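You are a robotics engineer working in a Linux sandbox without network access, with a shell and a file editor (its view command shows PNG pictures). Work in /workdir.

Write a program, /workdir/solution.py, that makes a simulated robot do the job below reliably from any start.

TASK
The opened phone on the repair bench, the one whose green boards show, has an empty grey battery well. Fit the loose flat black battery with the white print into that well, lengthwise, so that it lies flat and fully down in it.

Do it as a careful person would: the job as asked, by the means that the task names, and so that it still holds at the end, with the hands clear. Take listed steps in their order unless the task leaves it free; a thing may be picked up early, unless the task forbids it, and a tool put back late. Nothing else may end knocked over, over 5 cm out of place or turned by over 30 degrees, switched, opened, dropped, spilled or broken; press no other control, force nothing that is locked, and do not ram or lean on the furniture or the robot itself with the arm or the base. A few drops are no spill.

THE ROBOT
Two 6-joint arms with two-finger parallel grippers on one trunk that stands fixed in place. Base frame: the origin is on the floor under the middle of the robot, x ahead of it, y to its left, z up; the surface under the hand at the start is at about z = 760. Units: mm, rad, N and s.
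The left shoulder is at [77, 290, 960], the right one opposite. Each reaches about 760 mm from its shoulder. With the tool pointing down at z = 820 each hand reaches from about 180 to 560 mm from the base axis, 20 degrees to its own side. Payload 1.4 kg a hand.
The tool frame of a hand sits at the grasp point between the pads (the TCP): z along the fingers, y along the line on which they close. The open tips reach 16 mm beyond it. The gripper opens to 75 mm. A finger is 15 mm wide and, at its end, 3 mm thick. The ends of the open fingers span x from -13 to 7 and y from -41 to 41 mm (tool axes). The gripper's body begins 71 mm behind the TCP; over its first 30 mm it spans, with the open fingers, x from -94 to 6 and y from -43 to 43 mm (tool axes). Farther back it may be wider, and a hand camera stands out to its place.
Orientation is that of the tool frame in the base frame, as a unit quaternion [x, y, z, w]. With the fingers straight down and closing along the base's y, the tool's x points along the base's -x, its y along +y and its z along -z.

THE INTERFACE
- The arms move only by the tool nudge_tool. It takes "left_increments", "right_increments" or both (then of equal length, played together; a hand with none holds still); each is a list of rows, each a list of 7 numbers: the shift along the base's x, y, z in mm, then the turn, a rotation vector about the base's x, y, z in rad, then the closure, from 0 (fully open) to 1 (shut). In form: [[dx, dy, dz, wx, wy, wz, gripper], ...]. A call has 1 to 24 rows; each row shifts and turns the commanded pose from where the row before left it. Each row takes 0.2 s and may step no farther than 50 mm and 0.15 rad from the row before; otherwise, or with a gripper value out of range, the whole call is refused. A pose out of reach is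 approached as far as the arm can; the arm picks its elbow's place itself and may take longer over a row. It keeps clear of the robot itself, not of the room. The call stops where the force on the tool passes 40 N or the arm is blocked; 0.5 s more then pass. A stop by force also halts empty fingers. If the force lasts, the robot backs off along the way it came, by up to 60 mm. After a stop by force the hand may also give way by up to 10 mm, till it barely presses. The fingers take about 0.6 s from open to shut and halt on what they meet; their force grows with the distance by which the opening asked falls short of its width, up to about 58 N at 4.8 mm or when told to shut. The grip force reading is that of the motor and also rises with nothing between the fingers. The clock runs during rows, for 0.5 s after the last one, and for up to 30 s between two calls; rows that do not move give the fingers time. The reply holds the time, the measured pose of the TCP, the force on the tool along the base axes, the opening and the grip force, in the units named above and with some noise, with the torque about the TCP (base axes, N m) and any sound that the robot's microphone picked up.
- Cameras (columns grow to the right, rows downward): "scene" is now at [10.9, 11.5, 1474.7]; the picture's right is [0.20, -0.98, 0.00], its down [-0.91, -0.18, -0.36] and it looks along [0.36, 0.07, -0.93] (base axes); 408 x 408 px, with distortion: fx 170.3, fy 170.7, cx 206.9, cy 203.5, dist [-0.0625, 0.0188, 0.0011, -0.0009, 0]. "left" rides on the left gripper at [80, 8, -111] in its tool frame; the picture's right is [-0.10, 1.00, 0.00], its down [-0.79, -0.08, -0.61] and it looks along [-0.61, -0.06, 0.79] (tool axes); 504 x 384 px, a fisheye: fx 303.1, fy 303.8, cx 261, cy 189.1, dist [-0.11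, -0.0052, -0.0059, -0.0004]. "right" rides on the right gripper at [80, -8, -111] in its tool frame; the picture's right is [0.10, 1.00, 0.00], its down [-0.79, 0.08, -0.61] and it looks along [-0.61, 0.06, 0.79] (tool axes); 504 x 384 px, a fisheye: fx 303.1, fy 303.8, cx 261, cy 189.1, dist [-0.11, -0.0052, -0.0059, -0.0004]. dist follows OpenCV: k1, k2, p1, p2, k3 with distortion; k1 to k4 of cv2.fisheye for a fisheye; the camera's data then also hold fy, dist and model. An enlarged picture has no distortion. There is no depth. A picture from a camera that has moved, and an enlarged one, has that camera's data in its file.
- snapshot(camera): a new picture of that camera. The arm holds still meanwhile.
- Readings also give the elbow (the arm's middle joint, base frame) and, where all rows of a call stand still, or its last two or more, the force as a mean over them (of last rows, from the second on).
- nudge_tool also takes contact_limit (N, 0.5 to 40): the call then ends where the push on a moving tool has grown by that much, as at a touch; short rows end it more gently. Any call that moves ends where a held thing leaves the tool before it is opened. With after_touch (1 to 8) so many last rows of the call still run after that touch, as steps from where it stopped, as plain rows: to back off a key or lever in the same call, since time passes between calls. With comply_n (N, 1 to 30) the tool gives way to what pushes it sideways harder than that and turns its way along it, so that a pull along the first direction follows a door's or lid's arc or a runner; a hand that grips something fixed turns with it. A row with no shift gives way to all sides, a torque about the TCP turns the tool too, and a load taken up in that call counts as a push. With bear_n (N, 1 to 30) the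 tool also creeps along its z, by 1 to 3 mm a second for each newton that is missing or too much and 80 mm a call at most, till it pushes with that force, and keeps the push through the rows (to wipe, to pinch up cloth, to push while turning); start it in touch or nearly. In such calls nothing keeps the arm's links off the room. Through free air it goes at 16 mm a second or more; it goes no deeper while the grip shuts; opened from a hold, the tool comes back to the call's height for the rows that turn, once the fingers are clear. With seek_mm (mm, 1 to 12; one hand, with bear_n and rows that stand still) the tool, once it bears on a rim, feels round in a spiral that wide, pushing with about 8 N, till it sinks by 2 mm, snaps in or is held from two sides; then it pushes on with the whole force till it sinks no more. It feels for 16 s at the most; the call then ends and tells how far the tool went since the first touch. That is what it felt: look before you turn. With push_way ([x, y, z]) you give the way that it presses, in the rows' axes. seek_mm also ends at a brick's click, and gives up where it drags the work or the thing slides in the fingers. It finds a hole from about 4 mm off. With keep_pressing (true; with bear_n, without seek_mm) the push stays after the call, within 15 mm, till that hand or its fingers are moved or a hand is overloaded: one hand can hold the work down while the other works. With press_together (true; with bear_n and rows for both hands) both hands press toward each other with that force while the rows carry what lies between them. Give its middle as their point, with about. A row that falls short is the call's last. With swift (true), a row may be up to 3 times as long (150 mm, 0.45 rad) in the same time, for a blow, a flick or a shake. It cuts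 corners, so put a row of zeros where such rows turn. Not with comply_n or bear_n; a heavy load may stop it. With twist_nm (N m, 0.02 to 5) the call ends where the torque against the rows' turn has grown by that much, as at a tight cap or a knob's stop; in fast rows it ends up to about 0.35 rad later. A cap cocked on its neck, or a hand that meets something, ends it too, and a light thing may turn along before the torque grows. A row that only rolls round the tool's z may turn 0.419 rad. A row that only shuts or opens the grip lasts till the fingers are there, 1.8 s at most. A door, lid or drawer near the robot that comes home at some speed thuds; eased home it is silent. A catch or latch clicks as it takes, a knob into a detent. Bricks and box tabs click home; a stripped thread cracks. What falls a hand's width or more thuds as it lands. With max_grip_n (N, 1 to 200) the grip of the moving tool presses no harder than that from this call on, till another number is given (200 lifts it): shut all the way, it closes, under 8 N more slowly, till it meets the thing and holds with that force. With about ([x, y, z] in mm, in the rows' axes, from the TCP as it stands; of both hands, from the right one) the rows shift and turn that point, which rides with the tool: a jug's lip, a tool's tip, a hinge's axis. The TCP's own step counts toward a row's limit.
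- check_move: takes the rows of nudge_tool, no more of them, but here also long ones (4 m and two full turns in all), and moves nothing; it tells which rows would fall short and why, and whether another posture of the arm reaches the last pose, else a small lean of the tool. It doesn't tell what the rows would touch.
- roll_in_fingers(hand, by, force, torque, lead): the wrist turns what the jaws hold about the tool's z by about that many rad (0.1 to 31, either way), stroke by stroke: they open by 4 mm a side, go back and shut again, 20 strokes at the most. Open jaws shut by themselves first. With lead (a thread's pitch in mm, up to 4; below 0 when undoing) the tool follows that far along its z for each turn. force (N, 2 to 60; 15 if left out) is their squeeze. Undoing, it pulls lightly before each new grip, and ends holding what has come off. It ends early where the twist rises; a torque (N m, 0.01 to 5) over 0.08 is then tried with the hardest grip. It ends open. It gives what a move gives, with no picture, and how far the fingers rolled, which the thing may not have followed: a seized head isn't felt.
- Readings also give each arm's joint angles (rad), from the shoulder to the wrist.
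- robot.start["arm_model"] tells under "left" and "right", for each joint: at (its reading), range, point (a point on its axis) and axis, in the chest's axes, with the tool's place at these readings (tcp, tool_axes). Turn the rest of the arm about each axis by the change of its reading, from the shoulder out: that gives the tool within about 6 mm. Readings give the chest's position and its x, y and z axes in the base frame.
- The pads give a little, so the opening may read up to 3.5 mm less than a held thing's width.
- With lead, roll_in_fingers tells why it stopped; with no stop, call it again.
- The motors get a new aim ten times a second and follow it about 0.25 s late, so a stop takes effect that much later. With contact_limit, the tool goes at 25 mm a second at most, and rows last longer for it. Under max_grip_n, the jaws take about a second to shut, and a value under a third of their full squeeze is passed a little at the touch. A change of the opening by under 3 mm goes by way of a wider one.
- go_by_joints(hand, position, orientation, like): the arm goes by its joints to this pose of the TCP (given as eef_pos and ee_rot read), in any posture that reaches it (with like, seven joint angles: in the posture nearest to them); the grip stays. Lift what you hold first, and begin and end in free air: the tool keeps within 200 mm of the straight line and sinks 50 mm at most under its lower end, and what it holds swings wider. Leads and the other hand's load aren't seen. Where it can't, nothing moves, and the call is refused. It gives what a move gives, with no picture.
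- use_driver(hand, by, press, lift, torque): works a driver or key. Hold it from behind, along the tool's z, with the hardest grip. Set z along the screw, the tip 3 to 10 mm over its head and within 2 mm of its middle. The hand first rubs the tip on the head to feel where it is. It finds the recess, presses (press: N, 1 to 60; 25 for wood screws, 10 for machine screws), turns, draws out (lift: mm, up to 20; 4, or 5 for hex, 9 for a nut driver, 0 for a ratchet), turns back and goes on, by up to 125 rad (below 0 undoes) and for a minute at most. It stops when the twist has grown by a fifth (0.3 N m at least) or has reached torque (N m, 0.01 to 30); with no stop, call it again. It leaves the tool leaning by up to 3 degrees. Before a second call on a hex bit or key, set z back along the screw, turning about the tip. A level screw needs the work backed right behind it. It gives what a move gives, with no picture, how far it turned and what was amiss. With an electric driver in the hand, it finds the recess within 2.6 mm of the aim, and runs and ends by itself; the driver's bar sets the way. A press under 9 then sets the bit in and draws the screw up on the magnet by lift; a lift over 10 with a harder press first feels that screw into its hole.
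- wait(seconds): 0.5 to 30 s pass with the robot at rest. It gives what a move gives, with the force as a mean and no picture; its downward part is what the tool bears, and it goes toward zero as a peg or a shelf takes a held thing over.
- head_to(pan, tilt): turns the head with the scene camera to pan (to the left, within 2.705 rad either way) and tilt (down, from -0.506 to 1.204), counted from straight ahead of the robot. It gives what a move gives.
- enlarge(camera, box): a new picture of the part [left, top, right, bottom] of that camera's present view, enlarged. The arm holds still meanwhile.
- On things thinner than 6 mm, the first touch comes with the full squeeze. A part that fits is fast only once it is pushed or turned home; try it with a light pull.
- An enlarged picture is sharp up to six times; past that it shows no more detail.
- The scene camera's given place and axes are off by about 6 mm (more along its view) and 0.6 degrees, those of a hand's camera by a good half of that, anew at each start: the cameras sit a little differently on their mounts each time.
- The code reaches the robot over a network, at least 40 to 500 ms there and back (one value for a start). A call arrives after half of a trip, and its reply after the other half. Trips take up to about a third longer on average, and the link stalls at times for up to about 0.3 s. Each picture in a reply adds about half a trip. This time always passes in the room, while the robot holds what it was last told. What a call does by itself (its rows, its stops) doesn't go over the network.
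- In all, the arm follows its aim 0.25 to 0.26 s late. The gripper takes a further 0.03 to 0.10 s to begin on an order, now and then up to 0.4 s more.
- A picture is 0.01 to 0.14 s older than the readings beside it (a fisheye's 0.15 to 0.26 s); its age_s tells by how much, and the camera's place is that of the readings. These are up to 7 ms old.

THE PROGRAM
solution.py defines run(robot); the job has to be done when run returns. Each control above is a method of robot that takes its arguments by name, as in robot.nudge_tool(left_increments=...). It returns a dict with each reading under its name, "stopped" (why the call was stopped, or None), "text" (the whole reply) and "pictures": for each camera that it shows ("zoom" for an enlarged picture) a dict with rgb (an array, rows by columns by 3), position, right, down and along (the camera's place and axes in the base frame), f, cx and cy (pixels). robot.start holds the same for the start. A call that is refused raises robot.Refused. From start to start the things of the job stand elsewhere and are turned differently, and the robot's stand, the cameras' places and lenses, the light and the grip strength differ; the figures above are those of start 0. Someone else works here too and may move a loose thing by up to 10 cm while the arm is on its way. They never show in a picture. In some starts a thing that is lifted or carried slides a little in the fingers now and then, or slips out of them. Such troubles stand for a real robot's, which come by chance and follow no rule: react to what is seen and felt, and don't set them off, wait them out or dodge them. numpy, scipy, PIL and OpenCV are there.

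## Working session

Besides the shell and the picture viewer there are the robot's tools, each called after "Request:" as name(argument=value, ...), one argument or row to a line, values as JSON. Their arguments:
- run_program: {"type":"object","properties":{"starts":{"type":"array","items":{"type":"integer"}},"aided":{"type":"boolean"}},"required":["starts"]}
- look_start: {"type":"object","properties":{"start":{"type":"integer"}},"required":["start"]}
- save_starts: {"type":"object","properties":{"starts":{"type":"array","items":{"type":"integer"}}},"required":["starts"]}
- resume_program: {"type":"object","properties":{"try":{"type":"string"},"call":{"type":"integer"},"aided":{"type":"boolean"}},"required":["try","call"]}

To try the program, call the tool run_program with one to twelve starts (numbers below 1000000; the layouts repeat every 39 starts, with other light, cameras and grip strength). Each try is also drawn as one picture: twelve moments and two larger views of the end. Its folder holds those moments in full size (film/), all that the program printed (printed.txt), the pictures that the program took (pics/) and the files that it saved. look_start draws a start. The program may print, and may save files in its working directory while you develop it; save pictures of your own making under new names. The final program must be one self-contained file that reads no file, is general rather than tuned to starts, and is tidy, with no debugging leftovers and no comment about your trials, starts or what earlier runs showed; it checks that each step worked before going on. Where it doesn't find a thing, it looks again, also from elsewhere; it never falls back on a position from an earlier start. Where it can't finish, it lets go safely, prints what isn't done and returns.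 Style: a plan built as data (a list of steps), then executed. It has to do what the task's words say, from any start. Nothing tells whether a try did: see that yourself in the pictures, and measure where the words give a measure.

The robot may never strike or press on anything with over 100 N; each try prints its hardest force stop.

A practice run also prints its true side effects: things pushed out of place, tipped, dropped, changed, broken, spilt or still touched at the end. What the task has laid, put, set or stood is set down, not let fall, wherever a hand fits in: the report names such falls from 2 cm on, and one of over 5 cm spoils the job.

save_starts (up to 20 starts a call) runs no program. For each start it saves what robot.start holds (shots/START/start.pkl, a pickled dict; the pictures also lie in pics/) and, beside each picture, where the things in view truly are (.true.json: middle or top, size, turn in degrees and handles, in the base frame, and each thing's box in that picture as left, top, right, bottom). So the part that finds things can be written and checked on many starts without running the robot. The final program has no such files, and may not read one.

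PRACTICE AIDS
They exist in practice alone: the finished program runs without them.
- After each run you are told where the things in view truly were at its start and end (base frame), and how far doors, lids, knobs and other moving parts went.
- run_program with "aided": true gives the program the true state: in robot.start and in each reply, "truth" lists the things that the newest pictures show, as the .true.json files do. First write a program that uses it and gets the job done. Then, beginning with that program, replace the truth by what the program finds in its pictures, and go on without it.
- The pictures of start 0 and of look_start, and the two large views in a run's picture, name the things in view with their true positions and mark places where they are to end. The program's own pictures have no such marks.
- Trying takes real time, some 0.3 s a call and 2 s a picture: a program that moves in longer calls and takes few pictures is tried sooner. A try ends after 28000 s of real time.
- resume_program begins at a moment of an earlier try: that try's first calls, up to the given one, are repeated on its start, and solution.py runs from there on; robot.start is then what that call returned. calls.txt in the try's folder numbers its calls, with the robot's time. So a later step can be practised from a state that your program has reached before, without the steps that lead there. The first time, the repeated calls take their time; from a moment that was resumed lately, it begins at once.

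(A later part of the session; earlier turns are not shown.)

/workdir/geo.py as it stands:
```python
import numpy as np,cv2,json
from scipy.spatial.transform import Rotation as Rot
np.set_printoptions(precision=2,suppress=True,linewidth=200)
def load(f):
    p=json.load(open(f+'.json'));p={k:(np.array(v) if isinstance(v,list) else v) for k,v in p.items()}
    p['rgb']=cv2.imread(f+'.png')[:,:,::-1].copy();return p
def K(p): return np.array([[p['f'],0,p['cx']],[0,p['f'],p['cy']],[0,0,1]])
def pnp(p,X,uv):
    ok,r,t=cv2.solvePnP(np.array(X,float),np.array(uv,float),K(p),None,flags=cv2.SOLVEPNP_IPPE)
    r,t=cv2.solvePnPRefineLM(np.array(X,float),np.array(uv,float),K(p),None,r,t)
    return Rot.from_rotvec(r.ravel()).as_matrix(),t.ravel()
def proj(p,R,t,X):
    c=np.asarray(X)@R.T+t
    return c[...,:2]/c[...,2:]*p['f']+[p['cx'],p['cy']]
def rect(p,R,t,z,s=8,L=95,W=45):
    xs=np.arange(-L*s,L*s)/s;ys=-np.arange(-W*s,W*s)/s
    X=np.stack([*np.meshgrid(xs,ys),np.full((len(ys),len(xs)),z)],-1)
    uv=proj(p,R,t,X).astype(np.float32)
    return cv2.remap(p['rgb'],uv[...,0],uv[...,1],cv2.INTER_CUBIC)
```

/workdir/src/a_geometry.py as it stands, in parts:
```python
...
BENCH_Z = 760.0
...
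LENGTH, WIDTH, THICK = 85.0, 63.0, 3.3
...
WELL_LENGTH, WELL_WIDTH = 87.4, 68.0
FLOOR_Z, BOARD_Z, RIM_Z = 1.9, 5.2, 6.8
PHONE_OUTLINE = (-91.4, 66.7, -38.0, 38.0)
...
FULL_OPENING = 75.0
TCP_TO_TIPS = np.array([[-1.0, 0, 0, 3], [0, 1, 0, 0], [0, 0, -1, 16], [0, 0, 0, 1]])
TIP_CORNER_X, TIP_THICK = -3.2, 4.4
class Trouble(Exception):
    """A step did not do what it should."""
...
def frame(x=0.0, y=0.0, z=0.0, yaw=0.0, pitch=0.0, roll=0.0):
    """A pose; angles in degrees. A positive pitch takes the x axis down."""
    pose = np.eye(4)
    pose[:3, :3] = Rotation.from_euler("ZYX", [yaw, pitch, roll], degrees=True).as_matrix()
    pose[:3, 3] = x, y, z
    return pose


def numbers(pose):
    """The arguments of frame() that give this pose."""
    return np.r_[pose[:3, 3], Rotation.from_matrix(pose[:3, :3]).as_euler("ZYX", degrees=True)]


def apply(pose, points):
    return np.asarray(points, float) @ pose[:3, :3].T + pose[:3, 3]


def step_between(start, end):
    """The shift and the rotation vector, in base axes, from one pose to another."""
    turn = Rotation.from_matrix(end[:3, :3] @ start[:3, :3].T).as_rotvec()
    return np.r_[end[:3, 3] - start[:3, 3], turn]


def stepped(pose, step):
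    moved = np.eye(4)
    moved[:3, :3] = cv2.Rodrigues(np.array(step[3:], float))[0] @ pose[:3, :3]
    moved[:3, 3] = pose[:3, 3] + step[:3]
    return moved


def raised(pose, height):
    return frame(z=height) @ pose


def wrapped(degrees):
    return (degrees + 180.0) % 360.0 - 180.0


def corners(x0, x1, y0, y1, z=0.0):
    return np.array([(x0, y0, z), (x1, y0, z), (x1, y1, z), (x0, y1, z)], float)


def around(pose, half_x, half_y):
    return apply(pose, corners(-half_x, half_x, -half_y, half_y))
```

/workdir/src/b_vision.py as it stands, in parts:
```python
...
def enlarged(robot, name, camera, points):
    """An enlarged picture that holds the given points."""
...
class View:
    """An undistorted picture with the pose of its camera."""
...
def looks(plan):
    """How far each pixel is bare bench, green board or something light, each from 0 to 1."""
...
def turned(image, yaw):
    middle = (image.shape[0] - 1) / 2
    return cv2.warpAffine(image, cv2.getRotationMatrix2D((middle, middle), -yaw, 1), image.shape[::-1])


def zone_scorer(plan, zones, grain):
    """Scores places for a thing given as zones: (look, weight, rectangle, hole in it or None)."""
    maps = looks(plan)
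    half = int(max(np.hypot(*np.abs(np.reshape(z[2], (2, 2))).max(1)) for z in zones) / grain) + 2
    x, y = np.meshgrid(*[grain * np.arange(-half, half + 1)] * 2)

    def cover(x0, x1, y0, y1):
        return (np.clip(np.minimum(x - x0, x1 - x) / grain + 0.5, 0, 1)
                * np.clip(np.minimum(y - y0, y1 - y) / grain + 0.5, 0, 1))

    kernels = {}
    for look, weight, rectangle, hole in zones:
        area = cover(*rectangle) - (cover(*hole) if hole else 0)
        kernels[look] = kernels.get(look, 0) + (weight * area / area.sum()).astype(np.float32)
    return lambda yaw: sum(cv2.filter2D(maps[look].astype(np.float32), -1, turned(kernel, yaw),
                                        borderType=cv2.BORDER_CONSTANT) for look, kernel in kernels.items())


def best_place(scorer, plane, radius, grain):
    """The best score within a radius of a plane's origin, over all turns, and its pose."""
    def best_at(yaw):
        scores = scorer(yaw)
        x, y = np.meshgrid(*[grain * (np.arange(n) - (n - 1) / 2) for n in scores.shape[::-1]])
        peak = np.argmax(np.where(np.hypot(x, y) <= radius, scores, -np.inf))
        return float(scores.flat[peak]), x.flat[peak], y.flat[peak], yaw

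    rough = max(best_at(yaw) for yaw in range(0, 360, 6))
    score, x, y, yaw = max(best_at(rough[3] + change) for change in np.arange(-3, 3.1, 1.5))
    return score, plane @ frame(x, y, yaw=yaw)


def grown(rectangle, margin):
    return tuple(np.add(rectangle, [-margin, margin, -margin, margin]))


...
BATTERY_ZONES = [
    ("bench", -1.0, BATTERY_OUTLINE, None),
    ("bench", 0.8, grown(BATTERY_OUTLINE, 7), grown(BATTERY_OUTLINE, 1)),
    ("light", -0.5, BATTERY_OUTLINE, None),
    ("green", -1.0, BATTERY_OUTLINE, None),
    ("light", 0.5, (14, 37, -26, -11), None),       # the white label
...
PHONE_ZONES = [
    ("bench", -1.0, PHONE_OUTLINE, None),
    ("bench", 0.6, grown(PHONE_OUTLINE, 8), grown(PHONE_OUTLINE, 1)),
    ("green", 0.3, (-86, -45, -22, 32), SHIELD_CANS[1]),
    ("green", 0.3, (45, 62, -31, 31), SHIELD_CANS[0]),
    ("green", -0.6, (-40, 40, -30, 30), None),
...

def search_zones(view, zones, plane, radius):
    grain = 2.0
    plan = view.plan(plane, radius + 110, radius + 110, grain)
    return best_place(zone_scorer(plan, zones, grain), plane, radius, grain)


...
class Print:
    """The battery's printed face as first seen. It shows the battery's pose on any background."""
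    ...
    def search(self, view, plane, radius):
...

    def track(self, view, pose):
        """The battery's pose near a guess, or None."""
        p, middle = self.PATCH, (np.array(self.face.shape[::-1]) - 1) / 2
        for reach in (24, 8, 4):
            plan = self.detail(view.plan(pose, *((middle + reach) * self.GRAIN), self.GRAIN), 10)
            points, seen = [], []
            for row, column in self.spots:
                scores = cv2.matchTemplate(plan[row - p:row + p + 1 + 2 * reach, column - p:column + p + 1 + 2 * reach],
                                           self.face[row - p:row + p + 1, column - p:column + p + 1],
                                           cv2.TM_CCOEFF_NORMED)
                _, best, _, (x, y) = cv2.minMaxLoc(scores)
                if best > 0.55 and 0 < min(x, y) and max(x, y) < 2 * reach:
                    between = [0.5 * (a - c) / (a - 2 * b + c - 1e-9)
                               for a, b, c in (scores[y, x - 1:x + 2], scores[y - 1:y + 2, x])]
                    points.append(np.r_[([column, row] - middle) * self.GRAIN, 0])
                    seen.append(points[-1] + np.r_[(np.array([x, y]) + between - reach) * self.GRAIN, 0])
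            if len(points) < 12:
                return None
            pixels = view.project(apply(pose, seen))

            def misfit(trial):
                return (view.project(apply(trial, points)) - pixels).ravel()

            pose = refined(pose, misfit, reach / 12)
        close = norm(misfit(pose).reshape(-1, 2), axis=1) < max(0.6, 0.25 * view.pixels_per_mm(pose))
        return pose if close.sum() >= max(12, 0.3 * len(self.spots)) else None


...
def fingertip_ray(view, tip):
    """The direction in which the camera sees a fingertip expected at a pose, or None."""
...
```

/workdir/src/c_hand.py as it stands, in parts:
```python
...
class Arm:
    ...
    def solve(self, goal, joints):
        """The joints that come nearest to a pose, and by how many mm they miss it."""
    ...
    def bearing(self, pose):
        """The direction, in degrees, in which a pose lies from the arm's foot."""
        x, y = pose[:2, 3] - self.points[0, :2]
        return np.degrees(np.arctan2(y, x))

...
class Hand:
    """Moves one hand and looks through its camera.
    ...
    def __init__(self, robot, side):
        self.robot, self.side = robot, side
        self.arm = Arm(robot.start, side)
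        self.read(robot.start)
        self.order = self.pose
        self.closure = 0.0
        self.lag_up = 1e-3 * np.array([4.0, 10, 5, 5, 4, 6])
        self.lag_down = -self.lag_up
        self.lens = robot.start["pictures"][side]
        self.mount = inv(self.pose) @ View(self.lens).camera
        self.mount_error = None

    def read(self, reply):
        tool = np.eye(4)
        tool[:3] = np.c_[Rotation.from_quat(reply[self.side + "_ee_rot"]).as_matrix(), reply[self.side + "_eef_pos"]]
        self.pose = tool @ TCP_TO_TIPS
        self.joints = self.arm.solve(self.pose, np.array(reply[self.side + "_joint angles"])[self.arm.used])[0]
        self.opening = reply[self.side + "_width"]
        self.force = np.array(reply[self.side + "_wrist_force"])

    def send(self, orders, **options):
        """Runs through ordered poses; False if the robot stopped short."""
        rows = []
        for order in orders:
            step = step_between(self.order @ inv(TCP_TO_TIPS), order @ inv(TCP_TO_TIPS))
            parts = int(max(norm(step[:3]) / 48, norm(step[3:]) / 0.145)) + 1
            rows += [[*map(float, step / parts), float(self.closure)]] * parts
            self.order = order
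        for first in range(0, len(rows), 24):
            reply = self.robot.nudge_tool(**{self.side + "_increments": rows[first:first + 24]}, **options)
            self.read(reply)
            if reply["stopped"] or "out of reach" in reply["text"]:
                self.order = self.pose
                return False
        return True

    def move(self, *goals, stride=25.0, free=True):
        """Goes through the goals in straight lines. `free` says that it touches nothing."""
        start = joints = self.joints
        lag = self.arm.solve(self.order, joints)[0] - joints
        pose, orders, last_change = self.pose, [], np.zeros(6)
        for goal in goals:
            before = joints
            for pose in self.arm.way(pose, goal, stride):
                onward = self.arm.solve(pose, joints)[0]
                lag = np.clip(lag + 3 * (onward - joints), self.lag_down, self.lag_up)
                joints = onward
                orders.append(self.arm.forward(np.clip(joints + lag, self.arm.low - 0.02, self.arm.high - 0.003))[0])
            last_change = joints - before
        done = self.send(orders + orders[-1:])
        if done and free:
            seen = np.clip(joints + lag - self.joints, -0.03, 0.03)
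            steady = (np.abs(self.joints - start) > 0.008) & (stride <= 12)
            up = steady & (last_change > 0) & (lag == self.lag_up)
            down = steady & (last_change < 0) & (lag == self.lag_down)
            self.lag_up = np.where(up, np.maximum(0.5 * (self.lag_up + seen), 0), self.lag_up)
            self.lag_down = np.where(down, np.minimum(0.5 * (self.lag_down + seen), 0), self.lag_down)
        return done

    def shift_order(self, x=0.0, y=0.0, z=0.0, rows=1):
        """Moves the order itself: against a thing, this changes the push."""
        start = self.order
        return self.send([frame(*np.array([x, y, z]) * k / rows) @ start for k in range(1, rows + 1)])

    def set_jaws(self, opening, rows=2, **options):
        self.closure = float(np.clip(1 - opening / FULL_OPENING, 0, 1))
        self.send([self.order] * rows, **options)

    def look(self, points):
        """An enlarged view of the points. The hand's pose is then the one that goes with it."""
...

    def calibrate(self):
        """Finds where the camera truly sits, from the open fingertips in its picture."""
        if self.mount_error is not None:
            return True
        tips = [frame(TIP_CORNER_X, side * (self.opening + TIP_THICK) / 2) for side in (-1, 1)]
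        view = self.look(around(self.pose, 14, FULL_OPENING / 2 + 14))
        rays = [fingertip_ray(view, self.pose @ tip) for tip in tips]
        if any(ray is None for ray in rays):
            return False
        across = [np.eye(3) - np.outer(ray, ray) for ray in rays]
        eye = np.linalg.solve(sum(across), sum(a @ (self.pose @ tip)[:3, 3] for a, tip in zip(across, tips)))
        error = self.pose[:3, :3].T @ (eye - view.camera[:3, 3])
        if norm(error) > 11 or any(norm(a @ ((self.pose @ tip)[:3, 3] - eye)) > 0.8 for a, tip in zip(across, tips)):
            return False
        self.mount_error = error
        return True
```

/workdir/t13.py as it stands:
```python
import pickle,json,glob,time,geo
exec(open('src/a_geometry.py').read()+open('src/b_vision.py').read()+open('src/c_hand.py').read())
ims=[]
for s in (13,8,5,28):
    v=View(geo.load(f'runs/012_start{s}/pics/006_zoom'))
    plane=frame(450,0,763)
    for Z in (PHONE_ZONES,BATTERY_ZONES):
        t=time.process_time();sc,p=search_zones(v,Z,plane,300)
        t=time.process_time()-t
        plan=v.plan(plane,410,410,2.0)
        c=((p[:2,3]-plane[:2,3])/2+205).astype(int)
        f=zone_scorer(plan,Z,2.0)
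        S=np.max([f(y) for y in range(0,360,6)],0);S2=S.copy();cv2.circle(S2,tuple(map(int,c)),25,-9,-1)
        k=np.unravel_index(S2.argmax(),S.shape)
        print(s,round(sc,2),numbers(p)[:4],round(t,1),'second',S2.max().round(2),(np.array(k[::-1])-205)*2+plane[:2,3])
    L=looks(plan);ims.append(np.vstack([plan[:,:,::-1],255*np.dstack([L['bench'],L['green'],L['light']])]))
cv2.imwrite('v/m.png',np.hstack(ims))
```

View /workdir/v/m.png

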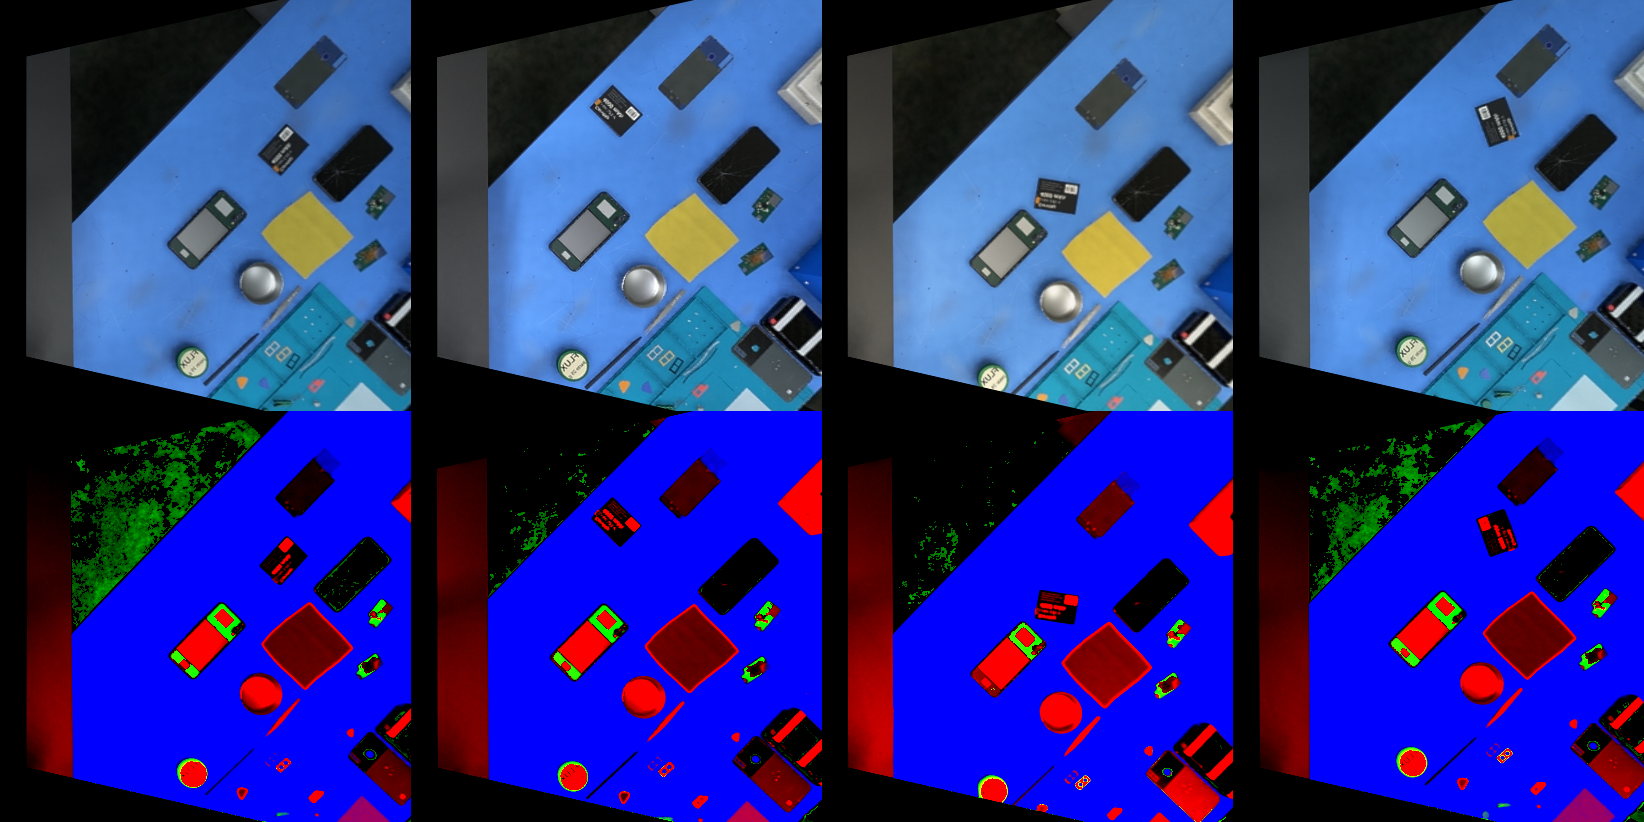

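```bash
cd /workdir && python - <<'EOF'
import re
a=open('src/a_geometry.py').read()
a=a.replace('''def wrapped(degrees):
    return (degrees + 180.0) % 360.0 - 180.0
''','''def wrapped(degrees):
    return (degrees + 180.0) % 360.0 - 180.0


def yaw_of(pose):
    return numbers(pose)[3]


def level(pose, z):
    return frame(*pose[:2, 3], z, yaw_of(pose))


def facing(pose, yaw):
    """The pose, or the same turned end for end, whichever points nearer to a yaw."""
    return pose @ frame(yaw=180) if abs(wrapped(yaw_of(pose) - yaw)) > 90 else pose


def apart(first, second):
    return norm(first[:2, 3] - second[:2, 3])


def lean_of(pose):
    return np.degrees(np.arccos(np.clip(pose[2, 2], -1, 1)))
''')
open('src/a_geometry.py','w').write(a)

b=open('src/b_vision.py').read()
b=b.replace('''def best_place(scorer, plane, radius, grain):
    """The best score within a radius of a plane's origin, over all turns, and its pose."""''','''def best_place(scorer, plane, radius, grain, turn=180):
    """The best score, and its pose, within a radius and a turn (degrees) of a plane's pose."""''')
b=b.replace("for yaw in range(0, 360, 6))","for yaw in range(-turn, turn, 6))")
b=b.replace('''def search_zones(view, zones, plane, radius):''','''def search_zones(view, zones, plane, radius, turn=180):''')
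b=b.replace("plane, radius, grain)\n\n\n# ---------------------------------------------------------------- fine","""plane, radius, grain, turn)


class FreeBench:
    \"\"\"How far each place is from anything but bare bench, with the battery left out.\"\"\"

    GRAIN, HALF = 3.0, 420.0

    def __init__(self, view, plane, battery):
        self.plane = plane
        plan = cv2.GaussianBlur(view.plan(plane, self.HALF, self.HALF, self.GRAIN), (0, 0), 0.8)
        usual = np.median(plan[looks(plan)["bench"] > 0.9], axis=0)
        brightness = plan.sum(-1, keepdims=True) / usual.sum()
        bare = (norm(plan - brightness * usual, axis=-1) < 0.12 * norm(usual)) & (brightness[..., 0] > 0.55)
        bare = bare.astype(np.uint8)
        footprint = self.cells(around(battery, LENGTH / 2 + 9, WIDTH / 2 + 9))
        cv2.fillConvexPoly(bare, np.round(footprint).astype(np.int32), 1)
        self.distances = self.GRAIN * cv2.distanceTransform(bare, cv2.DIST_L2, 5)

    def cells(self, points):
        return (apply(inv(self.plane), points)[..., :2] + self.HALF) / self.GRAIN

    def at(self, points):
        return map_coordinates(self.distances, self.cells(np.atleast_2d(points))[:, ::-1].T, order=1)


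# ---------------------------------------------------------------- fine""")
b=b.replace('''    def track(self, view, pose):
        """The battery's pose near a guess, or None."""''','''    def find(self, view, guess, radius=25):
        """The battery's pose within a radius of a guess, or None."""
        pose = self.track(view, guess)
        return self.track(view, self.search(view, guess, radius)[1]) if pose is None else pose

    def track(self, view, pose):
        """The battery's pose within a few mm of a guess, or None."""''')
open('src/b_vision.py','w').write(b)

c=open('src/c_hand.py').read()
old=c[c.index("    def send(self"):c.index("    def move(self")]
c=c.replace(old,'''    def send(self, orders, **options):
        """Runs through ordered poses; False if they were not all in reach."""
        rows = []
        for order in orders:
            step = step_between(self.order @ inv(TCP_TO_TIPS), order @ inv(TCP_TO_TIPS))
            parts = int(max(norm(step[:3]) / 48, norm(step[3:]) / 0.145)) + 1
            rows += [[*map(float, step / parts), float(self.closure)]] * parts
            self.order = order
        for first in range(0, len(rows), 24):
            self.order, wanted = self.pose, self.order
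            reply = self.robot.nudge_tool(**{self.side + "_increments": rows[first:first + 24]}, **options)
            self.read(reply)
            if reply["stopped"] or "out of reach" in reply["text"]:
                self.order = self.pose
                if "out of reach" in reply["text"]:
                    return False
                raise Trouble(reply["stopped"].split(";")[0])
            self.order = wanted
        return True

''')
c=c.replace('''    def shift_order(self, x=0.0, y=0.0, z=0.0, rows=1):
        """Moves the order itself: against a thing, this changes the push."""
        start = self.order
        return self.send([frame(*np.array([x, y, z]) * k / rows) @ start for k in range(1, rows + 1)])
''','''    def travel(self, goal):
        """A long move through free air."""
        if not self.move(goal):
            self.move(goal)

    def rise(self, height):
        self.move(raised(self.pose, height), stride=10, free=False)

    def push(self, axes, shift, turn=0.0):
        """Shifts and turns the order itself, in a pose's axes: against a thing, this adds to the push."""
        start, step = self.order, np.r_[axes[:3, :3] @ shift, axes[:3, 2] * np.radians(turn)]
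        count = int(norm(shift) / 3) + 2
        self.send([stepped(start, step * k / count) for k in range(1, count + 1)])
''')
old=c[c.index("    def calibrate(self"):]
c=c.replace(old,'''    def calibrate(self):
        """Finds where the camera truly sits, once it has seen both open fingertips against the bench."""
        if self.mount_error is not None or self.opening < FULL_OPENING - 2:
            return
        tips = {side: frame(TIP_CORNER_X, side * (self.opening + TIP_THICK) / 2) for side in (-1, 1)}
        view = self.look(around(self.pose, 14, FULL_OPENING / 2 + 14))
        for side, tip in tips.items():
            ray = fingertip_ray(view, self.pose @ tip)
            if ray is not None:
                self.tip_rays[side] = ray @ self.pose[:3, :3]
        if len(self.tip_rays) == 2:
            across = {side: np.eye(3) - np.outer(ray, ray) for side, ray in self.tip_rays.items()}
            eye = np.linalg.solve(sum(across.values()), sum(across[side] @ tips[side][:3, 3] for side in tips))
            gap = max(norm(across[side] @ (tips[side][:3, 3] - eye)) for side in tips)
            if gap < 0.8 and norm(eye - self.mount[:3, 3]) < 11:
                self.mount_error = eye - self.mount[:3, 3]
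''')
c=c.replace("        self.mount_error = None\n","        self.mount_error, self.tip_rays = None, {}\n")
c=c.replace("""        self.force = np.array(reply[self.side + "_wrist_force"])\n""","")
open('src/c_hand.py','w').write(c)
EOF
cat > src/d_job.py <<'EOF'


# ---------------------------------------------------------------- the job

PARKED = {"left": frame(260, 380, 980), "right": frame(260, -380, 980)}
TOP_Z = BENCH_Z + THICK
# Where to look for the things: the middle of an area of the bench, and its radius.
AREAS = [(450, 0, 300), (450, -200, 200), (450, 200, 200), (400, 0, 200), (600, -50, 200)]
PHONE_SCORE, BATTERY_SCORE, PRINT_SCORE = 0.95, 0.75, 0.45

GRIP_N = 30
LEANS = (10, 20, 30, 36)        # of the fingers, for more reach (degrees)
CARRY_HEIGHT = 33.0
TIPPED = 11.0                   # the battery's slope as its far end goes in (degrees)
FAR_END = frame(LENGTH / 2, 0, -THICK)
PRESS_OPENING = 40.0


class Job:
    """What is known of the bench, and the steps of the work."""

    def __init__(self, robot):
        self.robot = robot
        self.hands = [Hand(robot, side) for side in PARKED]
        self.hand = self.hands[-1]
        self.phone = self.battery = self.print = self.free = None
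        self.hold = None            # the battery's pose in the hand, while it is gripped
        self.picked_at = None
        self.margin = 16.0          # of reach, in mm, that a planned pose must leave

    # ------------------------------------------------------------ seeing

    def overviews(self):
        """Views of the bench, from the head and then from the hands, each with the area it covers."""
        for x, y, radius in AREAS:
            plane = frame(x, y, TOP_Z)
            self.robot.head_to(pan=float(np.arctan2(y, x)), tilt=1.05)
            camera = self.robot.snapshot(camera="scene")["pictures"]["scene"]
            yield enlarged(self.robot, "scene", camera, around(plane, 0.85 * radius, 1.1 * radius)), plane, radius
        for hand, y in zip(self.hands, (100, -100)):
            self.use(hand)
            hand.travel(frame(400, y, 930))
            plane = frame(480, y, TOP_Z)
            yield hand.look(around(plane, 300, 300)), plane, 220

    def battery_in(self, view, plane, radius):
        """The battery's rough pose, by its shape or else by its print; None if it is not there."""
        score, pose = search_zones(view, BATTERY_ZONES, plane, radius)
        if self.print and score < 1.0:
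            match, printed = self.print.search(view, plane, radius)
            if match > PRINT_SCORE:
                return printed
        return pose if score > BATTERY_SCORE else None

    def find_battery(self):
        """Searches round the battery's last place with the hand's camera."""
        plane = level(self.battery, TOP_Z + 2)
        self.battery = self.battery_in(self.hand.look(around(plane, 170, 170)), plane, 130)
        if self.battery is None:
            raise Trouble("the battery is not where it was")
        self.see_battery()

    def see_battery(self):
        """Measures the battery where it lies; from a clear view, learns its print."""
        view = self.hand.look(around(self.battery, 62, 50))
        pose, shares = fit_edges(view, battery_edges, self.battery)
        if shares.min() > (0.85 if self.print else 0.4) and lean_of(pose) < 15 and self.fingers_on(pose)[2] > 16:
            self.print = Print(view, pose)
        else:
            pose = self.print and self.print.find(view, self.battery)
        if pose is None:
            raise Trouble("the battery does not show clearly")
        self.battery = pose

    def find_phone(self):
        """Searches round the phone's last place with the hand's camera."""
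        plane = level(self.phone, BENCH_Z + 8)
        view = self.hand.look(around(plane, 200, 170))
        for radius, turn, enough in ((35, 18, 0.75), (130, 42, 0.75), (130, 180, PHONE_SCORE)):
            score, pose = search_zones(view, PHONE_ZONES, plane, radius, turn)
            if score > enough and self.measure_phone(raised(pose, -5)):
                return
        self.phone = None
        raise Trouble("the phone is not where it was")

    def measure_phone(self, guess):
        """Takes a view of the phone and fits its pose; the view, or None if it does not fit."""
        view = self.hand.look(apply(guess, corners(*grown(PHONE_OUTLINE, 14))))
        for spans in ((7, 4, 2.5, 1.5, 0.8), (12, 9, 7, 4, 2.5, 1.5, 0.8)):
            pose, shares = fit_edges(view, phone_edges, guess, spans)
            outline, cans = shares[:4], shares[4:].reshape(2, 4).mean(1)
            if np.sort(outline)[1] > 0.35 and cans.max() > 0.7 and lean_of(pose) < 15:
                self.phone = pose
                return view
        return None

    def see_both(self):
        """Measures the phone and the battery over it in one view."""
        on_phone = inv(self.phone) @ self.battery
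        view = self.measure_phone(self.phone)
        if view is None:
            raise Trouble("the phone does not show clearly")
        self.follow_battery(view, self.phone @ on_phone)

    def follow_battery(self, view, guess):
        pose = self.print.find(view, self.hand.pose @ self.hold if self.holding() else guess)
        if pose is None:
            raise Trouble("the battery's print does not show")
        self.battery = pose
        if self.holding():
            self.hold = inv(self.hand.pose) @ pose
            along, across, height = self.fingers_on(pose)[:3]
            if not WIDTH - 5 < self.hand.opening < WIDTH + 2 or abs(along) > 25 or abs(across) > 4 or height > 0:
                raise Trouble("the battery is not well in the grip")

    def see_at_fingers(self):
        guess = self.hand.pose @ self.hold if self.holding() else self.battery
        self.follow_battery(self.hand.look(around(guess, 66, 56)), guess)

    # ------------------------------------------------------------ where things stand

    def ahead(self, pose):
        """A battery's or well's pose, with x the way that the hand faces."""
        return facing(pose, yaw_of(self.hand.pose))

    def fingers_on(self, battery):
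        return numbers(inv(self.ahead(battery)) @ self.hand.pose)

    def in_well(self, part=np.eye(4)):
        """The pose of the battery, or of a part of it, in the well."""
        well = self.ahead(self.phone)
        return numbers(inv(well) @ facing(self.battery, yaw_of(well)) @ part)

    def hand_for(self, battery):
        """The hand's pose that puts the held battery at a pose."""
        return battery @ inv(facing(self.hold, 0))

    def lost(self):
        return self.phone is None or self.battery is None

    def holding(self):
        return self.hold is not None

    def loose(self):
        x, y, _, yaw = self.in_well()[:4]
        return not self.holding() and not (abs(x) < 35 and abs(y) < 20 and abs(yaw) < 20)

    def beyond_reach(self):
        return self.loose() and self.best_grasp(self.battery) is None

    def in_wrong_hand(self):
        lean = -self.fingers_on(self.battery)[4]
        return self.holding() and self.best_end(self.hand, lean)[0] < self.margin

    def seated(self):
        x, y = self.in_well()[:2]
        heights = apply(inv(self.phone), around(self.battery, LENGTH / 2, WIDTH / 2))[:, 2]
        return abs(x) < 2.5 and abs(y) < 3.8 and heights.max() < FLOOR_Z + THICK + 1.8

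    # ------------------------------------------------------------ reach

    def best_end(self, hand, lean):
        """The reach that a hand has left at the well, and the yaw at which it has the most."""
        wells = [level(self.phone, BENCH_Z) @ frame(yaw=yaw) for yaw in (0, 180)]
        return max((min(hand.arm.room(well @ frame(z=12, pitch=TIPPED - lean)),
                        hand.arm.room(well @ frame(z=CARRY_HEIGHT, pitch=-lean))), yaw_of(well)) for well in wells)

    @staticmethod
    def room_at(hand, battery, lean):
        return min(hand.arm.room(level(battery, BENCH_Z + z) @ frame(pitch=-lean)) for z in (0, CARRY_HEIGHT))

    def best_grasp(self, battery):
        """A hand, yaw and lean that reach the battery, and if possible the well too; or None."""
        choices = []
        for hand in self.hands:
            for lean in LEANS:
                room, yaw = max((self.room_at(hand, battery @ frame(yaw=turn), lean), yaw_of(battery) + turn)
                                for turn in (0, 180))
                if room >= self.margin:
                    direct = self.best_end(hand, lean)[0] >= self.margin + 4
                    choices.append((100 * direct + min(room, self.margin + 20) - 0.8 * lean, hand, yaw, lean))
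        return max(choices, key=lambda choice: choice[0])[1:] if choices else None

    def require_reach(self, pose):
        if self.hand.arm.room(pose) < 3:
            self.margin += 8
            raise Trouble("the hand does not reach")

    def free_places(self):
        """Places on the bench with space for the battery and the fingers, each with its clearance."""
        places = np.array([(x, y, TOP_Z) for x in range(240, 620, 12) for y in range(-300, 300, 12)])
        beyond = np.abs(apply(inv(self.phone), places)[:, :2] - [np.mean(PHONE_OUTLINE[:2]), 0])
        beyond -= [np.ptp(PHONE_OUTLINE[:2]) / 2, PHONE_OUTLINE[3]]
        clear = np.minimum(self.free.at(places), norm(np.maximum(beyond, 0), axis=1))
        return places[clear > 45], clear[clear > 45]

    # ------------------------------------------------------------ moves shared by the steps

    def park(self, hand):
        if hand.pose[2, 3] < BENCH_Z + 40:
            hand.rise(40)
        if norm(step_between(hand.pose, PARKED[hand.side])[:3]) > 40:
            hand.travel(PARKED[hand.side])

    def use(self, hand):
        for other in self.hands:
            if other is not hand:
                self.park(other)
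        self.hand = hand

    def press_fingers(self, on):
        """Sets the half-open fingertips on the battery, at a pose given in its own frame."""
        self.hand.set_jaws(PRESS_OPENING, rows=3)
        for height in (12, 6):
            self.hand.move(self.ahead(self.battery) @ frame(z=height) @ on, stride=6)
            self.see_at_fingers()
        self.hand.move(self.ahead(self.battery) @ frame(z=-2) @ on, stride=4, free=False)
        for _ in range(5):
            self.see_at_fingers()
            touching = self.fingers_on(self.battery)[2] < 2.2 + 3.2 * np.sin(np.radians(lean_of(on)))
            self.hand.push(self.battery, [0, 0, -3])
            if touching:
                return
        raise Trouble("the fingertips do not get down on the battery")

    def set_down(self, place):
        """Lowers the held battery onto the bench at a level pose, and lets go."""
        self.hand.travel(self.hand_for(raised(place, CARRY_HEIGHT)))
        self.hand.move(self.hand_for(raised(place, 8)), stride=6)
        for _ in range(8):
            before = self.hand.pose[2, 3]
            self.hand.push(place, [0, 0, -5])
            if before - self.hand.pose[2, 3] < 1.5 and self.hand.pose[2, 3] < BENCH_Z + 14:
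                break
        self.let_go()

    def let_go(self):
        self.battery, self.hold = self.hand.pose @ self.hold, None
        self.hand.set_jaws(WIDTH + 6, rows=3)
        self.hand.rise(14)
        self.hand.set_jaws(FULL_OPENING)

    # ------------------------------------------------------------ the steps

    def survey(self):
        for hand in self.hands:
            self.park(hand)
        for view, plane, radius in self.overviews():
            if self.phone is None:
                score, pose = search_zones(view, PHONE_ZONES, raised(plane, 2), radius)
                self.phone = level(pose, BENCH_Z) if score > PHONE_SCORE else None
            if self.battery is None:
                self.battery = self.battery_in(view, plane, radius)
            if not self.lost():
                self.free = FreeBench(view, plane, self.battery)
                return
        raise Trouble("the phone is not to be seen" if self.phone is None else "the battery is not to be seen")

    def draw_near(self):
        """Slides the battery over the bench, under the fingertips, to where it can be gripped."""
        def reach_pose(hand, lean):
            return frame(*self.battery[:3, 3], hand.arm.bearing(self.battery), -lean)

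        hand = max(self.hands, key=lambda hand: hand.arm.room(reach_pose(hand, LEANS[-1])))
        lean = next((lean for lean in LEANS[1:] if hand.arm.room(reach_pose(hand, lean)) > 35), 42)
        self.use(hand)
        hand.travel(reach_pose(hand, 0) @ frame(x=-50, z=45, pitch=-lean))
        hand.calibrate()
        self.find_battery()
        start = self.battery[:3, 3]
        places, clear = self.free_places()
        tightest = np.min([self.free.at(start + share * (places - start)) for share in (0.3, 0.5, 0.7)], 0)
        costs = norm(places - start, axis=1) + 4 * np.maximum(60 - np.minimum(clear, tightest), 0)
        goals = (frame(*place, yaw_of(self.battery)) for place in places[np.argsort(costs)])
        goal = next((goal for goal in goals if max(self.room_at(hand, goal @ frame(yaw=turn), 20)
                                                   for turn in (0, 180)) > self.margin + 15), None)
        if goal is None:
            raise Trouble("there is no free place within reach")
        self.require_reach(reach_pose(hand, lean))
        self.press_fingers(frame(yaw=wrapped(hand.arm.bearing(self.battery) - yaw_of(self.ahead(self.battery))),
                                 pitch=-lean))
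        for _ in range(14):
            way = np.r_[goal[:2, 3] - self.battery[:2, 3], 0]
            if norm(way) < 8 or norm(self.fingers_on(self.battery)[:2]) > 14:
                break
            before = hand.pose
            hand.push(np.eye(4), way * min(1, 15 / norm(way)))
            self.battery = hand.pose @ inv(before) @ self.battery
            self.see_at_fingers()
        hand.rise(40)
        hand.set_jaws(FULL_OPENING)
        if self.beyond_reach():
            raise Trouble("the battery has not come near enough")

    def pick(self):
        grasp = self.best_grasp(self.battery)
        if grasp is None:
            raise Trouble("no hand reaches the battery")
        hand, yaw, lean = grasp

        def over(height, back=0.0):
            return facing(self.battery, yaw) @ frame(x=-back, z=height - THICK, pitch=-lean)

        self.use(hand)
        expected = self.battery = level(self.battery, TOP_Z)
        hand.travel(over(55, back=lean))
        hand.calibrate()
        self.find_battery()
        if apart(expected, self.battery) > 35 or abs(self.fingers_on(self.battery)[3]) > 25:
            raise Trouble("the battery has moved")
        self.require_reach(over(0))
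        for height in (25, 9):
            for _ in range(4):
                hand.move(over(height), stride=8)
                hand.calibrate()
                self.see_battery()
                along, across = self.fingers_on(self.battery)[:2]
                if abs(along) < 6 and abs(across) < (6 if height > 10 else 2.5):
                    break
            else:
                raise Trouble("the fingers do not line up with the battery")
        if hand.mount_error is None:
            raise Trouble("the fingertips do not show against the bench")
        hand.move(over(-3), stride=5, free=False)
        for _ in range(3):
            self.see_at_fingers()
            if self.fingers_on(self.battery)[2] < -1.6 + 3.2 * (np.sin(np.radians(lean)) - 0.17):
                break
            hand.push(self.battery, [0, 0, -2.5])
        hand.set_jaws(0, rows=8, max_grip_n=GRIP_N)
        self.hold, self.picked_at = inv(hand.pose) @ self.battery, self.ahead(self.battery)
        self.see_at_fingers()
        hand.rise(CARRY_HEIGHT - 3)
        self.see_at_fingers()

    def pass_over(self):
        """Sets the battery down where the other hand can take it."""
        other = next(hand for hand in self.hands if hand is not self.hand)
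        if self.best_end(other, LEANS[1])[0] < self.margin:
            raise Trouble("neither hand reaches the well")
        lean = -self.fingers_on(self.battery)[4]
        places, clear = self.free_places()
        costs = norm(places - self.battery[:3, 3], axis=1) + 10 * np.maximum(72 - clear, 0)
        for place in places[np.argsort(costs)]:
            pose = frame(*place, np.mean([hand.arm.bearing(frame(*place)) for hand in self.hands]))
            if min(self.room_at(self.hand, pose, lean), self.room_at(other, pose, LEANS[0])) > self.margin + 20:
                return self.set_down(pose)
        raise Trouble("there is no free place that both hands reach")

    def carry(self):
        yaw = self.best_end(self.hand, -self.fingers_on(self.battery)[4])[1]
        for _ in range(3):
            expected = facing(level(self.phone, TOP_Z + CARRY_HEIGHT), yaw)
            self.hand.travel(self.hand_for(expected @ frame(x=-12)))
            self.find_phone()
            if apart(expected, self.phone) < 30:
                return self.require_reach(self.end_at(0, FLOOR_Z))
        raise Trouble("the phone does not stay in place")

    def end_at(self, gap, height):
        """The hand's pose with the tipped battery's far end so far from the well's end wall, and so high."""
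        end = self.ahead(self.phone) @ frame(WELL_LENGTH / 2 - gap, 0, height, pitch=TIPPED)
        return self.hand_for(end @ inv(FAR_END))

    def lower_end(self):
        self.hand.move(self.end_at(7, 19), stride=8)
        self.see_both()
        for _ in range(4):
            for _ in range(4):
                self.hand.move(self.end_at(7, 11), stride=5)
                self.see_both()
                x, y, _, yaw = self.in_well(FAR_END)[:4]
                if abs(y) < 1.5 and abs(yaw) < 1.5 and 3 < WELL_LENGTH / 2 - x < 11:
                    break
            self.hand.move(self.end_at(7, 1.0), stride=4, free=False)
            for _ in range(4):
                self.see_both()
                x, y, z = self.in_well(FAR_END)[:3]
                if z < FLOOR_Z + 1.6:
                    return
                self.hand.push(self.ahead(self.phone), [-3 * (x > WELL_LENGTH / 2 - 1), -np.clip(y, -2.5, 2.5), -2])
        raise Trouble("the battery's end does not go down into the well")

    def slide_home(self):
        for _ in range(12):
            x, y, z = self.in_well(FAR_END)[:3]
            gap = WELL_LENGTH / 2 - x
            if gap < -2 or abs(y) > 5:
                raise Trouble("the battery's end has left the well")
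            if gap < 1.3 and z < FLOOR_Z + 2:
                return
            self.hand.push(self.ahead(self.phone), [np.clip(gap + 1.5, 0, 4), -0.5 * y, -1.5 * (z > FLOOR_Z + 1.3)])
            self.see_both()
        raise Trouble("the battery does not slide up to the end wall")

    def seat(self):
        """If the battery rests on an edge of the well, eases it over under the fingertips."""
        for _ in range(3):
            self.see_both()
            if self.seated():
                return
            if self.loose():
                raise Trouble("the battery lies beside the well")
            self.press_fingers(frame(pitch=-LEANS[0]))
            for _ in range(12):
                self.see_both()
                if self.seated() or norm(self.fingers_on(self.battery)[:2]) > 9:
                    break
                x, y, _, yaw = self.in_well()[:4]
                way = -np.array([x, y, 0])
                self.hand.push(self.ahead(self.phone), way * np.clip(norm(way), 2, 5) / norm(way), -np.clip(yaw, -3, 3))
            self.hand.rise(16)
            self.hand.set_jaws(FULL_OPENING)
        self.see_both()
        if not self.seated():
            raise Trouble("the battery does not go down flat")

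    def withdraw(self):
        self.hand.rise(25)
        self.see_both()
        if not self.seated():
            raise Trouble("the battery has come up again")
        self.park(self.hand)

    def recover(self):
        """Lets go safely, rises, and looks where the battery is now."""
        hand = self.hand
        if self.holding() and hand.opening > WIDTH - 5:
            hand.rise(max(0, TOP_Z + CARRY_HEIGHT - hand.pose[2, 3]))
            self.set_down(level(self.picked_at, TOP_Z))
        elif self.holding():
            self.battery, self.hold = level(hand.pose @ self.hold, TOP_Z), None
        hand.set_jaws(FULL_OPENING, rows=3)
        if hand.pose[2, 3] < BENCH_Z + 55:
            hand.rise(BENCH_Z + 55 - hand.pose[2, 3])
        if self.battery is not None and apart(hand.pose, self.battery) < 150:
            self.find_battery()


# What is done, how, and when it is needed.
PLAN = [
    ("find the phone and the battery", Job.survey, Job.lost),
    ("draw the battery within reach", Job.draw_near, Job.beyond_reach),
    ("pick up the battery", Job.pick, Job.loose),
    ("set the battery down for the other hand", Job.pass_over, Job.in_wrong_hand),
    ("pick up the battery with the other hand", Job.pick, Job.loose),
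    ("carry the battery over the well", Job.carry, Job.holding),
    ("lower the battery's far end into the well", Job.lower_end, Job.holding),
    ("slide the battery up to the end wall", Job.slide_home, Job.holding),
    ("let the battery down", Job.let_go, Job.holding),
    ("get the battery flat and fully down", Job.seat, None),
    ("take the hand away", Job.withdraw, None),
]
ROUNDS = 12


def run(robot):
    job = Job(robot)
    for _ in range(ROUNDS):
        try:
            for task, action, needed in PLAN:
                if needed is None or needed(job):
                    action(job)
            print("Done: the battery lies flat in the well.")
            return
        except (Trouble, robot.Refused) as trouble:
            print(f"Could not {task}: {trouble}.")
        for _ in range(3):
            try:
                job.recover()
                break
            except (Trouble, robot.Refused) as trouble:
                print(f"While letting go and looking again: {trouble}.")
    print(f"Not done: could not {task}.")
EOF
cat > src/dbg.py <<'EOF'


import functools,time
np.set_printoptions(precision=1,suppress=True,linewidth=220)
_LOG=open('log.txt','w');_T=[0.0];_N=[0]
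def log(*a):
    print(f'{_T[0]:6.1f}',*a,file=_LOG,flush=True)
_print=print
def print(*a,**k):
    if 'file' in k: return _print(*a,**k)
    _print(f'{_T[0]:.0f}s',*a);log('PRINT',*a)
_read=Hand.read
def _r(self,reply):
    _T[0]=reply['time_s']
    extra=[l for l in reply['text'].split('\n') if not l.startswith(('left_','right_','time_s','chest','head pan','left joints','right joints','stops so far'))]
    if extra and _T[0]>0 or reply.get('stopped'): log('   !!',reply.get('stopped'),[e[:200] for e in extra])
    _read(self,reply);self.force=np.array(reply[self.side+'_wrist_force'])
Hand.read=_r
def _wrap(cls,name,after=None,before=None):
    f=getattr(cls,name)
    @functools.wraps(f)
    def g(*a,**k):
        if before: before(*a,**k)
        r=f(*a,**k)
        if after: after(r,*a,**k)
        return r
    setattr(cls,name,g);return g
_fe=fit_edges
def fit_edges(view,model,*a,**k):
    r=_fe(view,model,*a,**k);_N.append(r[1]);return r
_sz=search_zones
def search_zones(view,zones,plane,radius,*a):
    r=_sz(view,zones,plane,radius,*a);log('  search','phone' if zones is PHONE_ZONES else 'battery',radius,round(r[0],2),numbers(r[1])[[0,1,3]]);return r
_wrap(Print,'search',lambda r,s,v,p,radius:log('  printsearch',radius,round(r[0],2),numbers(r[1])[[0,1,3]]))
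_wrap(Job,'see_battery',lambda r,j:log('  B',numbers(j.battery),'tips',j.fingers_on(j.battery),_N[-1]))
_wrap(Job,'see_at_fingers',lambda r,j:log('  b',numbers(j.battery),'tips',j.fingers_on(j.battery),'open',j.hand.opening,'F',j.hand.force))
_wrap(Job,'measure_phone',lambda r,j,g:r is None and log('  phone misfit',_N[-2],_N[-1]))
def _both(r,j):
    W=j.ahead(j.phone)[:3,:3].T
    log('  P',numbers(j.phone)[:4],'E',j.in_well(FAR_END),'B',j.in_well()[:3],'tips',j.fingers_on(j.battery)[[0,1,2,4]],'F',W@j.hand.force,'lead',W@(j.hand.order-j.hand.pose)[:3,3],round(_N[-1].mean(),2))
_wrap(Job,'see_both',_both)
_wrap(Job,'best_grasp',lambda r,j,b:log('  grasp',r and (r[0].side,round(r[1]),r[2],round(j.room_at(r[0],facing(b,r[1]),r[2])),round(j.best_end(r[0],r[2])[0]))))
_wrap(Hand,'calibrate',lambda r,h:h.mount_error is None and log('  uncalibrated',list(h.tip_rays)))
_wrap(Hand,'push',None,lambda h,ax,s,t=0:log('    push',np.array(s,float),round(t,1)))
def _step(t,a):
    def g(j):
        log('STEP',t);return a(j)
    return g
PLAN=[(t,_step(t,a),n) for t,a,n in PLAN]
_wrap(Job,'recover',None,lambda j:log('RECOVER'))
EOF
cat > build.sh <<'EOF'
#!/bin/sh
cd /workdir && cat src/a_geometry.py src/b_vision.py src/c_hand.py src/d_job.py "$@" > solution.py && python -m py_compile solution.py
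EOF
chmod +x build.sh; ./build.sh src/dbg.py
cat > t14.py <<'EOF'
import geo,time
exec(open('src/a_geometry.py').read()+open('src/b_vision.py').read()+open('src/c_hand.py').read())
ims=[]
cv2.setNumThreads(1)
for s in (13,8,5,28):
    v=View(geo.load(f'runs/012_start{s}/pics/006_zoom'))
    plane=frame(450,0,763);t=time.process_time()
    sc,p=search_zones(v,BATTERY_ZONES,plane,300);print(time.process_time()-t)
    F=FreeBench(v,plane,p);ims.append(np.clip(F.distances*3,0,255).astype(np.uint8))
cv2.imwrite('v/m.png',np.hstack(ims))
EOF
python t14.py
```

```text
13.114365865
11.294313906
13.161788857000001
9.975094571
```

View /workdir/v/m.png

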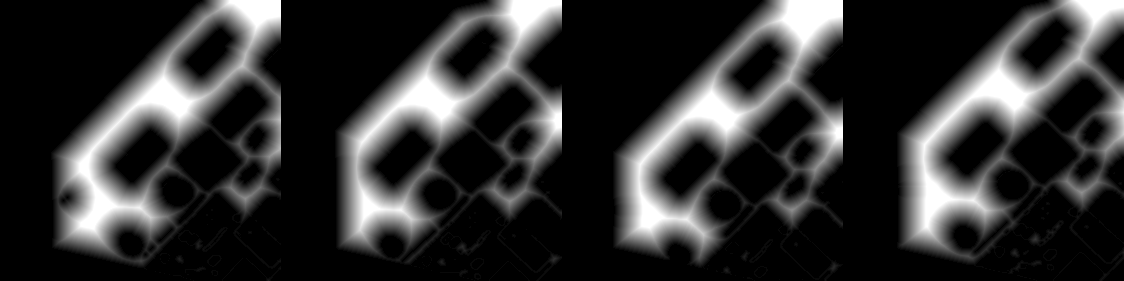

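```bash
cd /workdir && python - <<'EOF'
b=open('src/b_vision.py').read()
old=b[b.index("    return lambda yaw: sum(cv2.filter2D"):b.index("def best_place")]
b=b.replace(old,'''    padded = {look: np.pad(maps[look].astype(np.float32), half) for look in kernels}
    return lambda yaw: sum(cv2.matchTemplate(padded[look], turned(kernel, yaw), cv2.TM_CCORR)
                           for look, kernel in kernels.items())


''')
open('src/b_vision.py','w').write(b)
EOF
python t14.py; nproc; python t13.py 2>&1 | head -4; ./build.sh src/dbg.py
```

```text
0.8752267840000001
0.8949182359999999
0.7058337190000001
0.7059997020000002
2
[ WARN:0@22.733] global loadsave.cpp:1063 imwrite_ Unsupported depth image for selected encoder is fallbacked to CV_8U.
13 1.61 [446.   58.  763.  133.5] 1.6 second 0.6 [680.  48.]
13 1.1 [ 606. -112.  763.  -45.] 1.1 second 0.64 [556. 162.]
8 1.61 [386.  60. 763. 135.] 2.1 second 0.64 [ 846. -244.]
```

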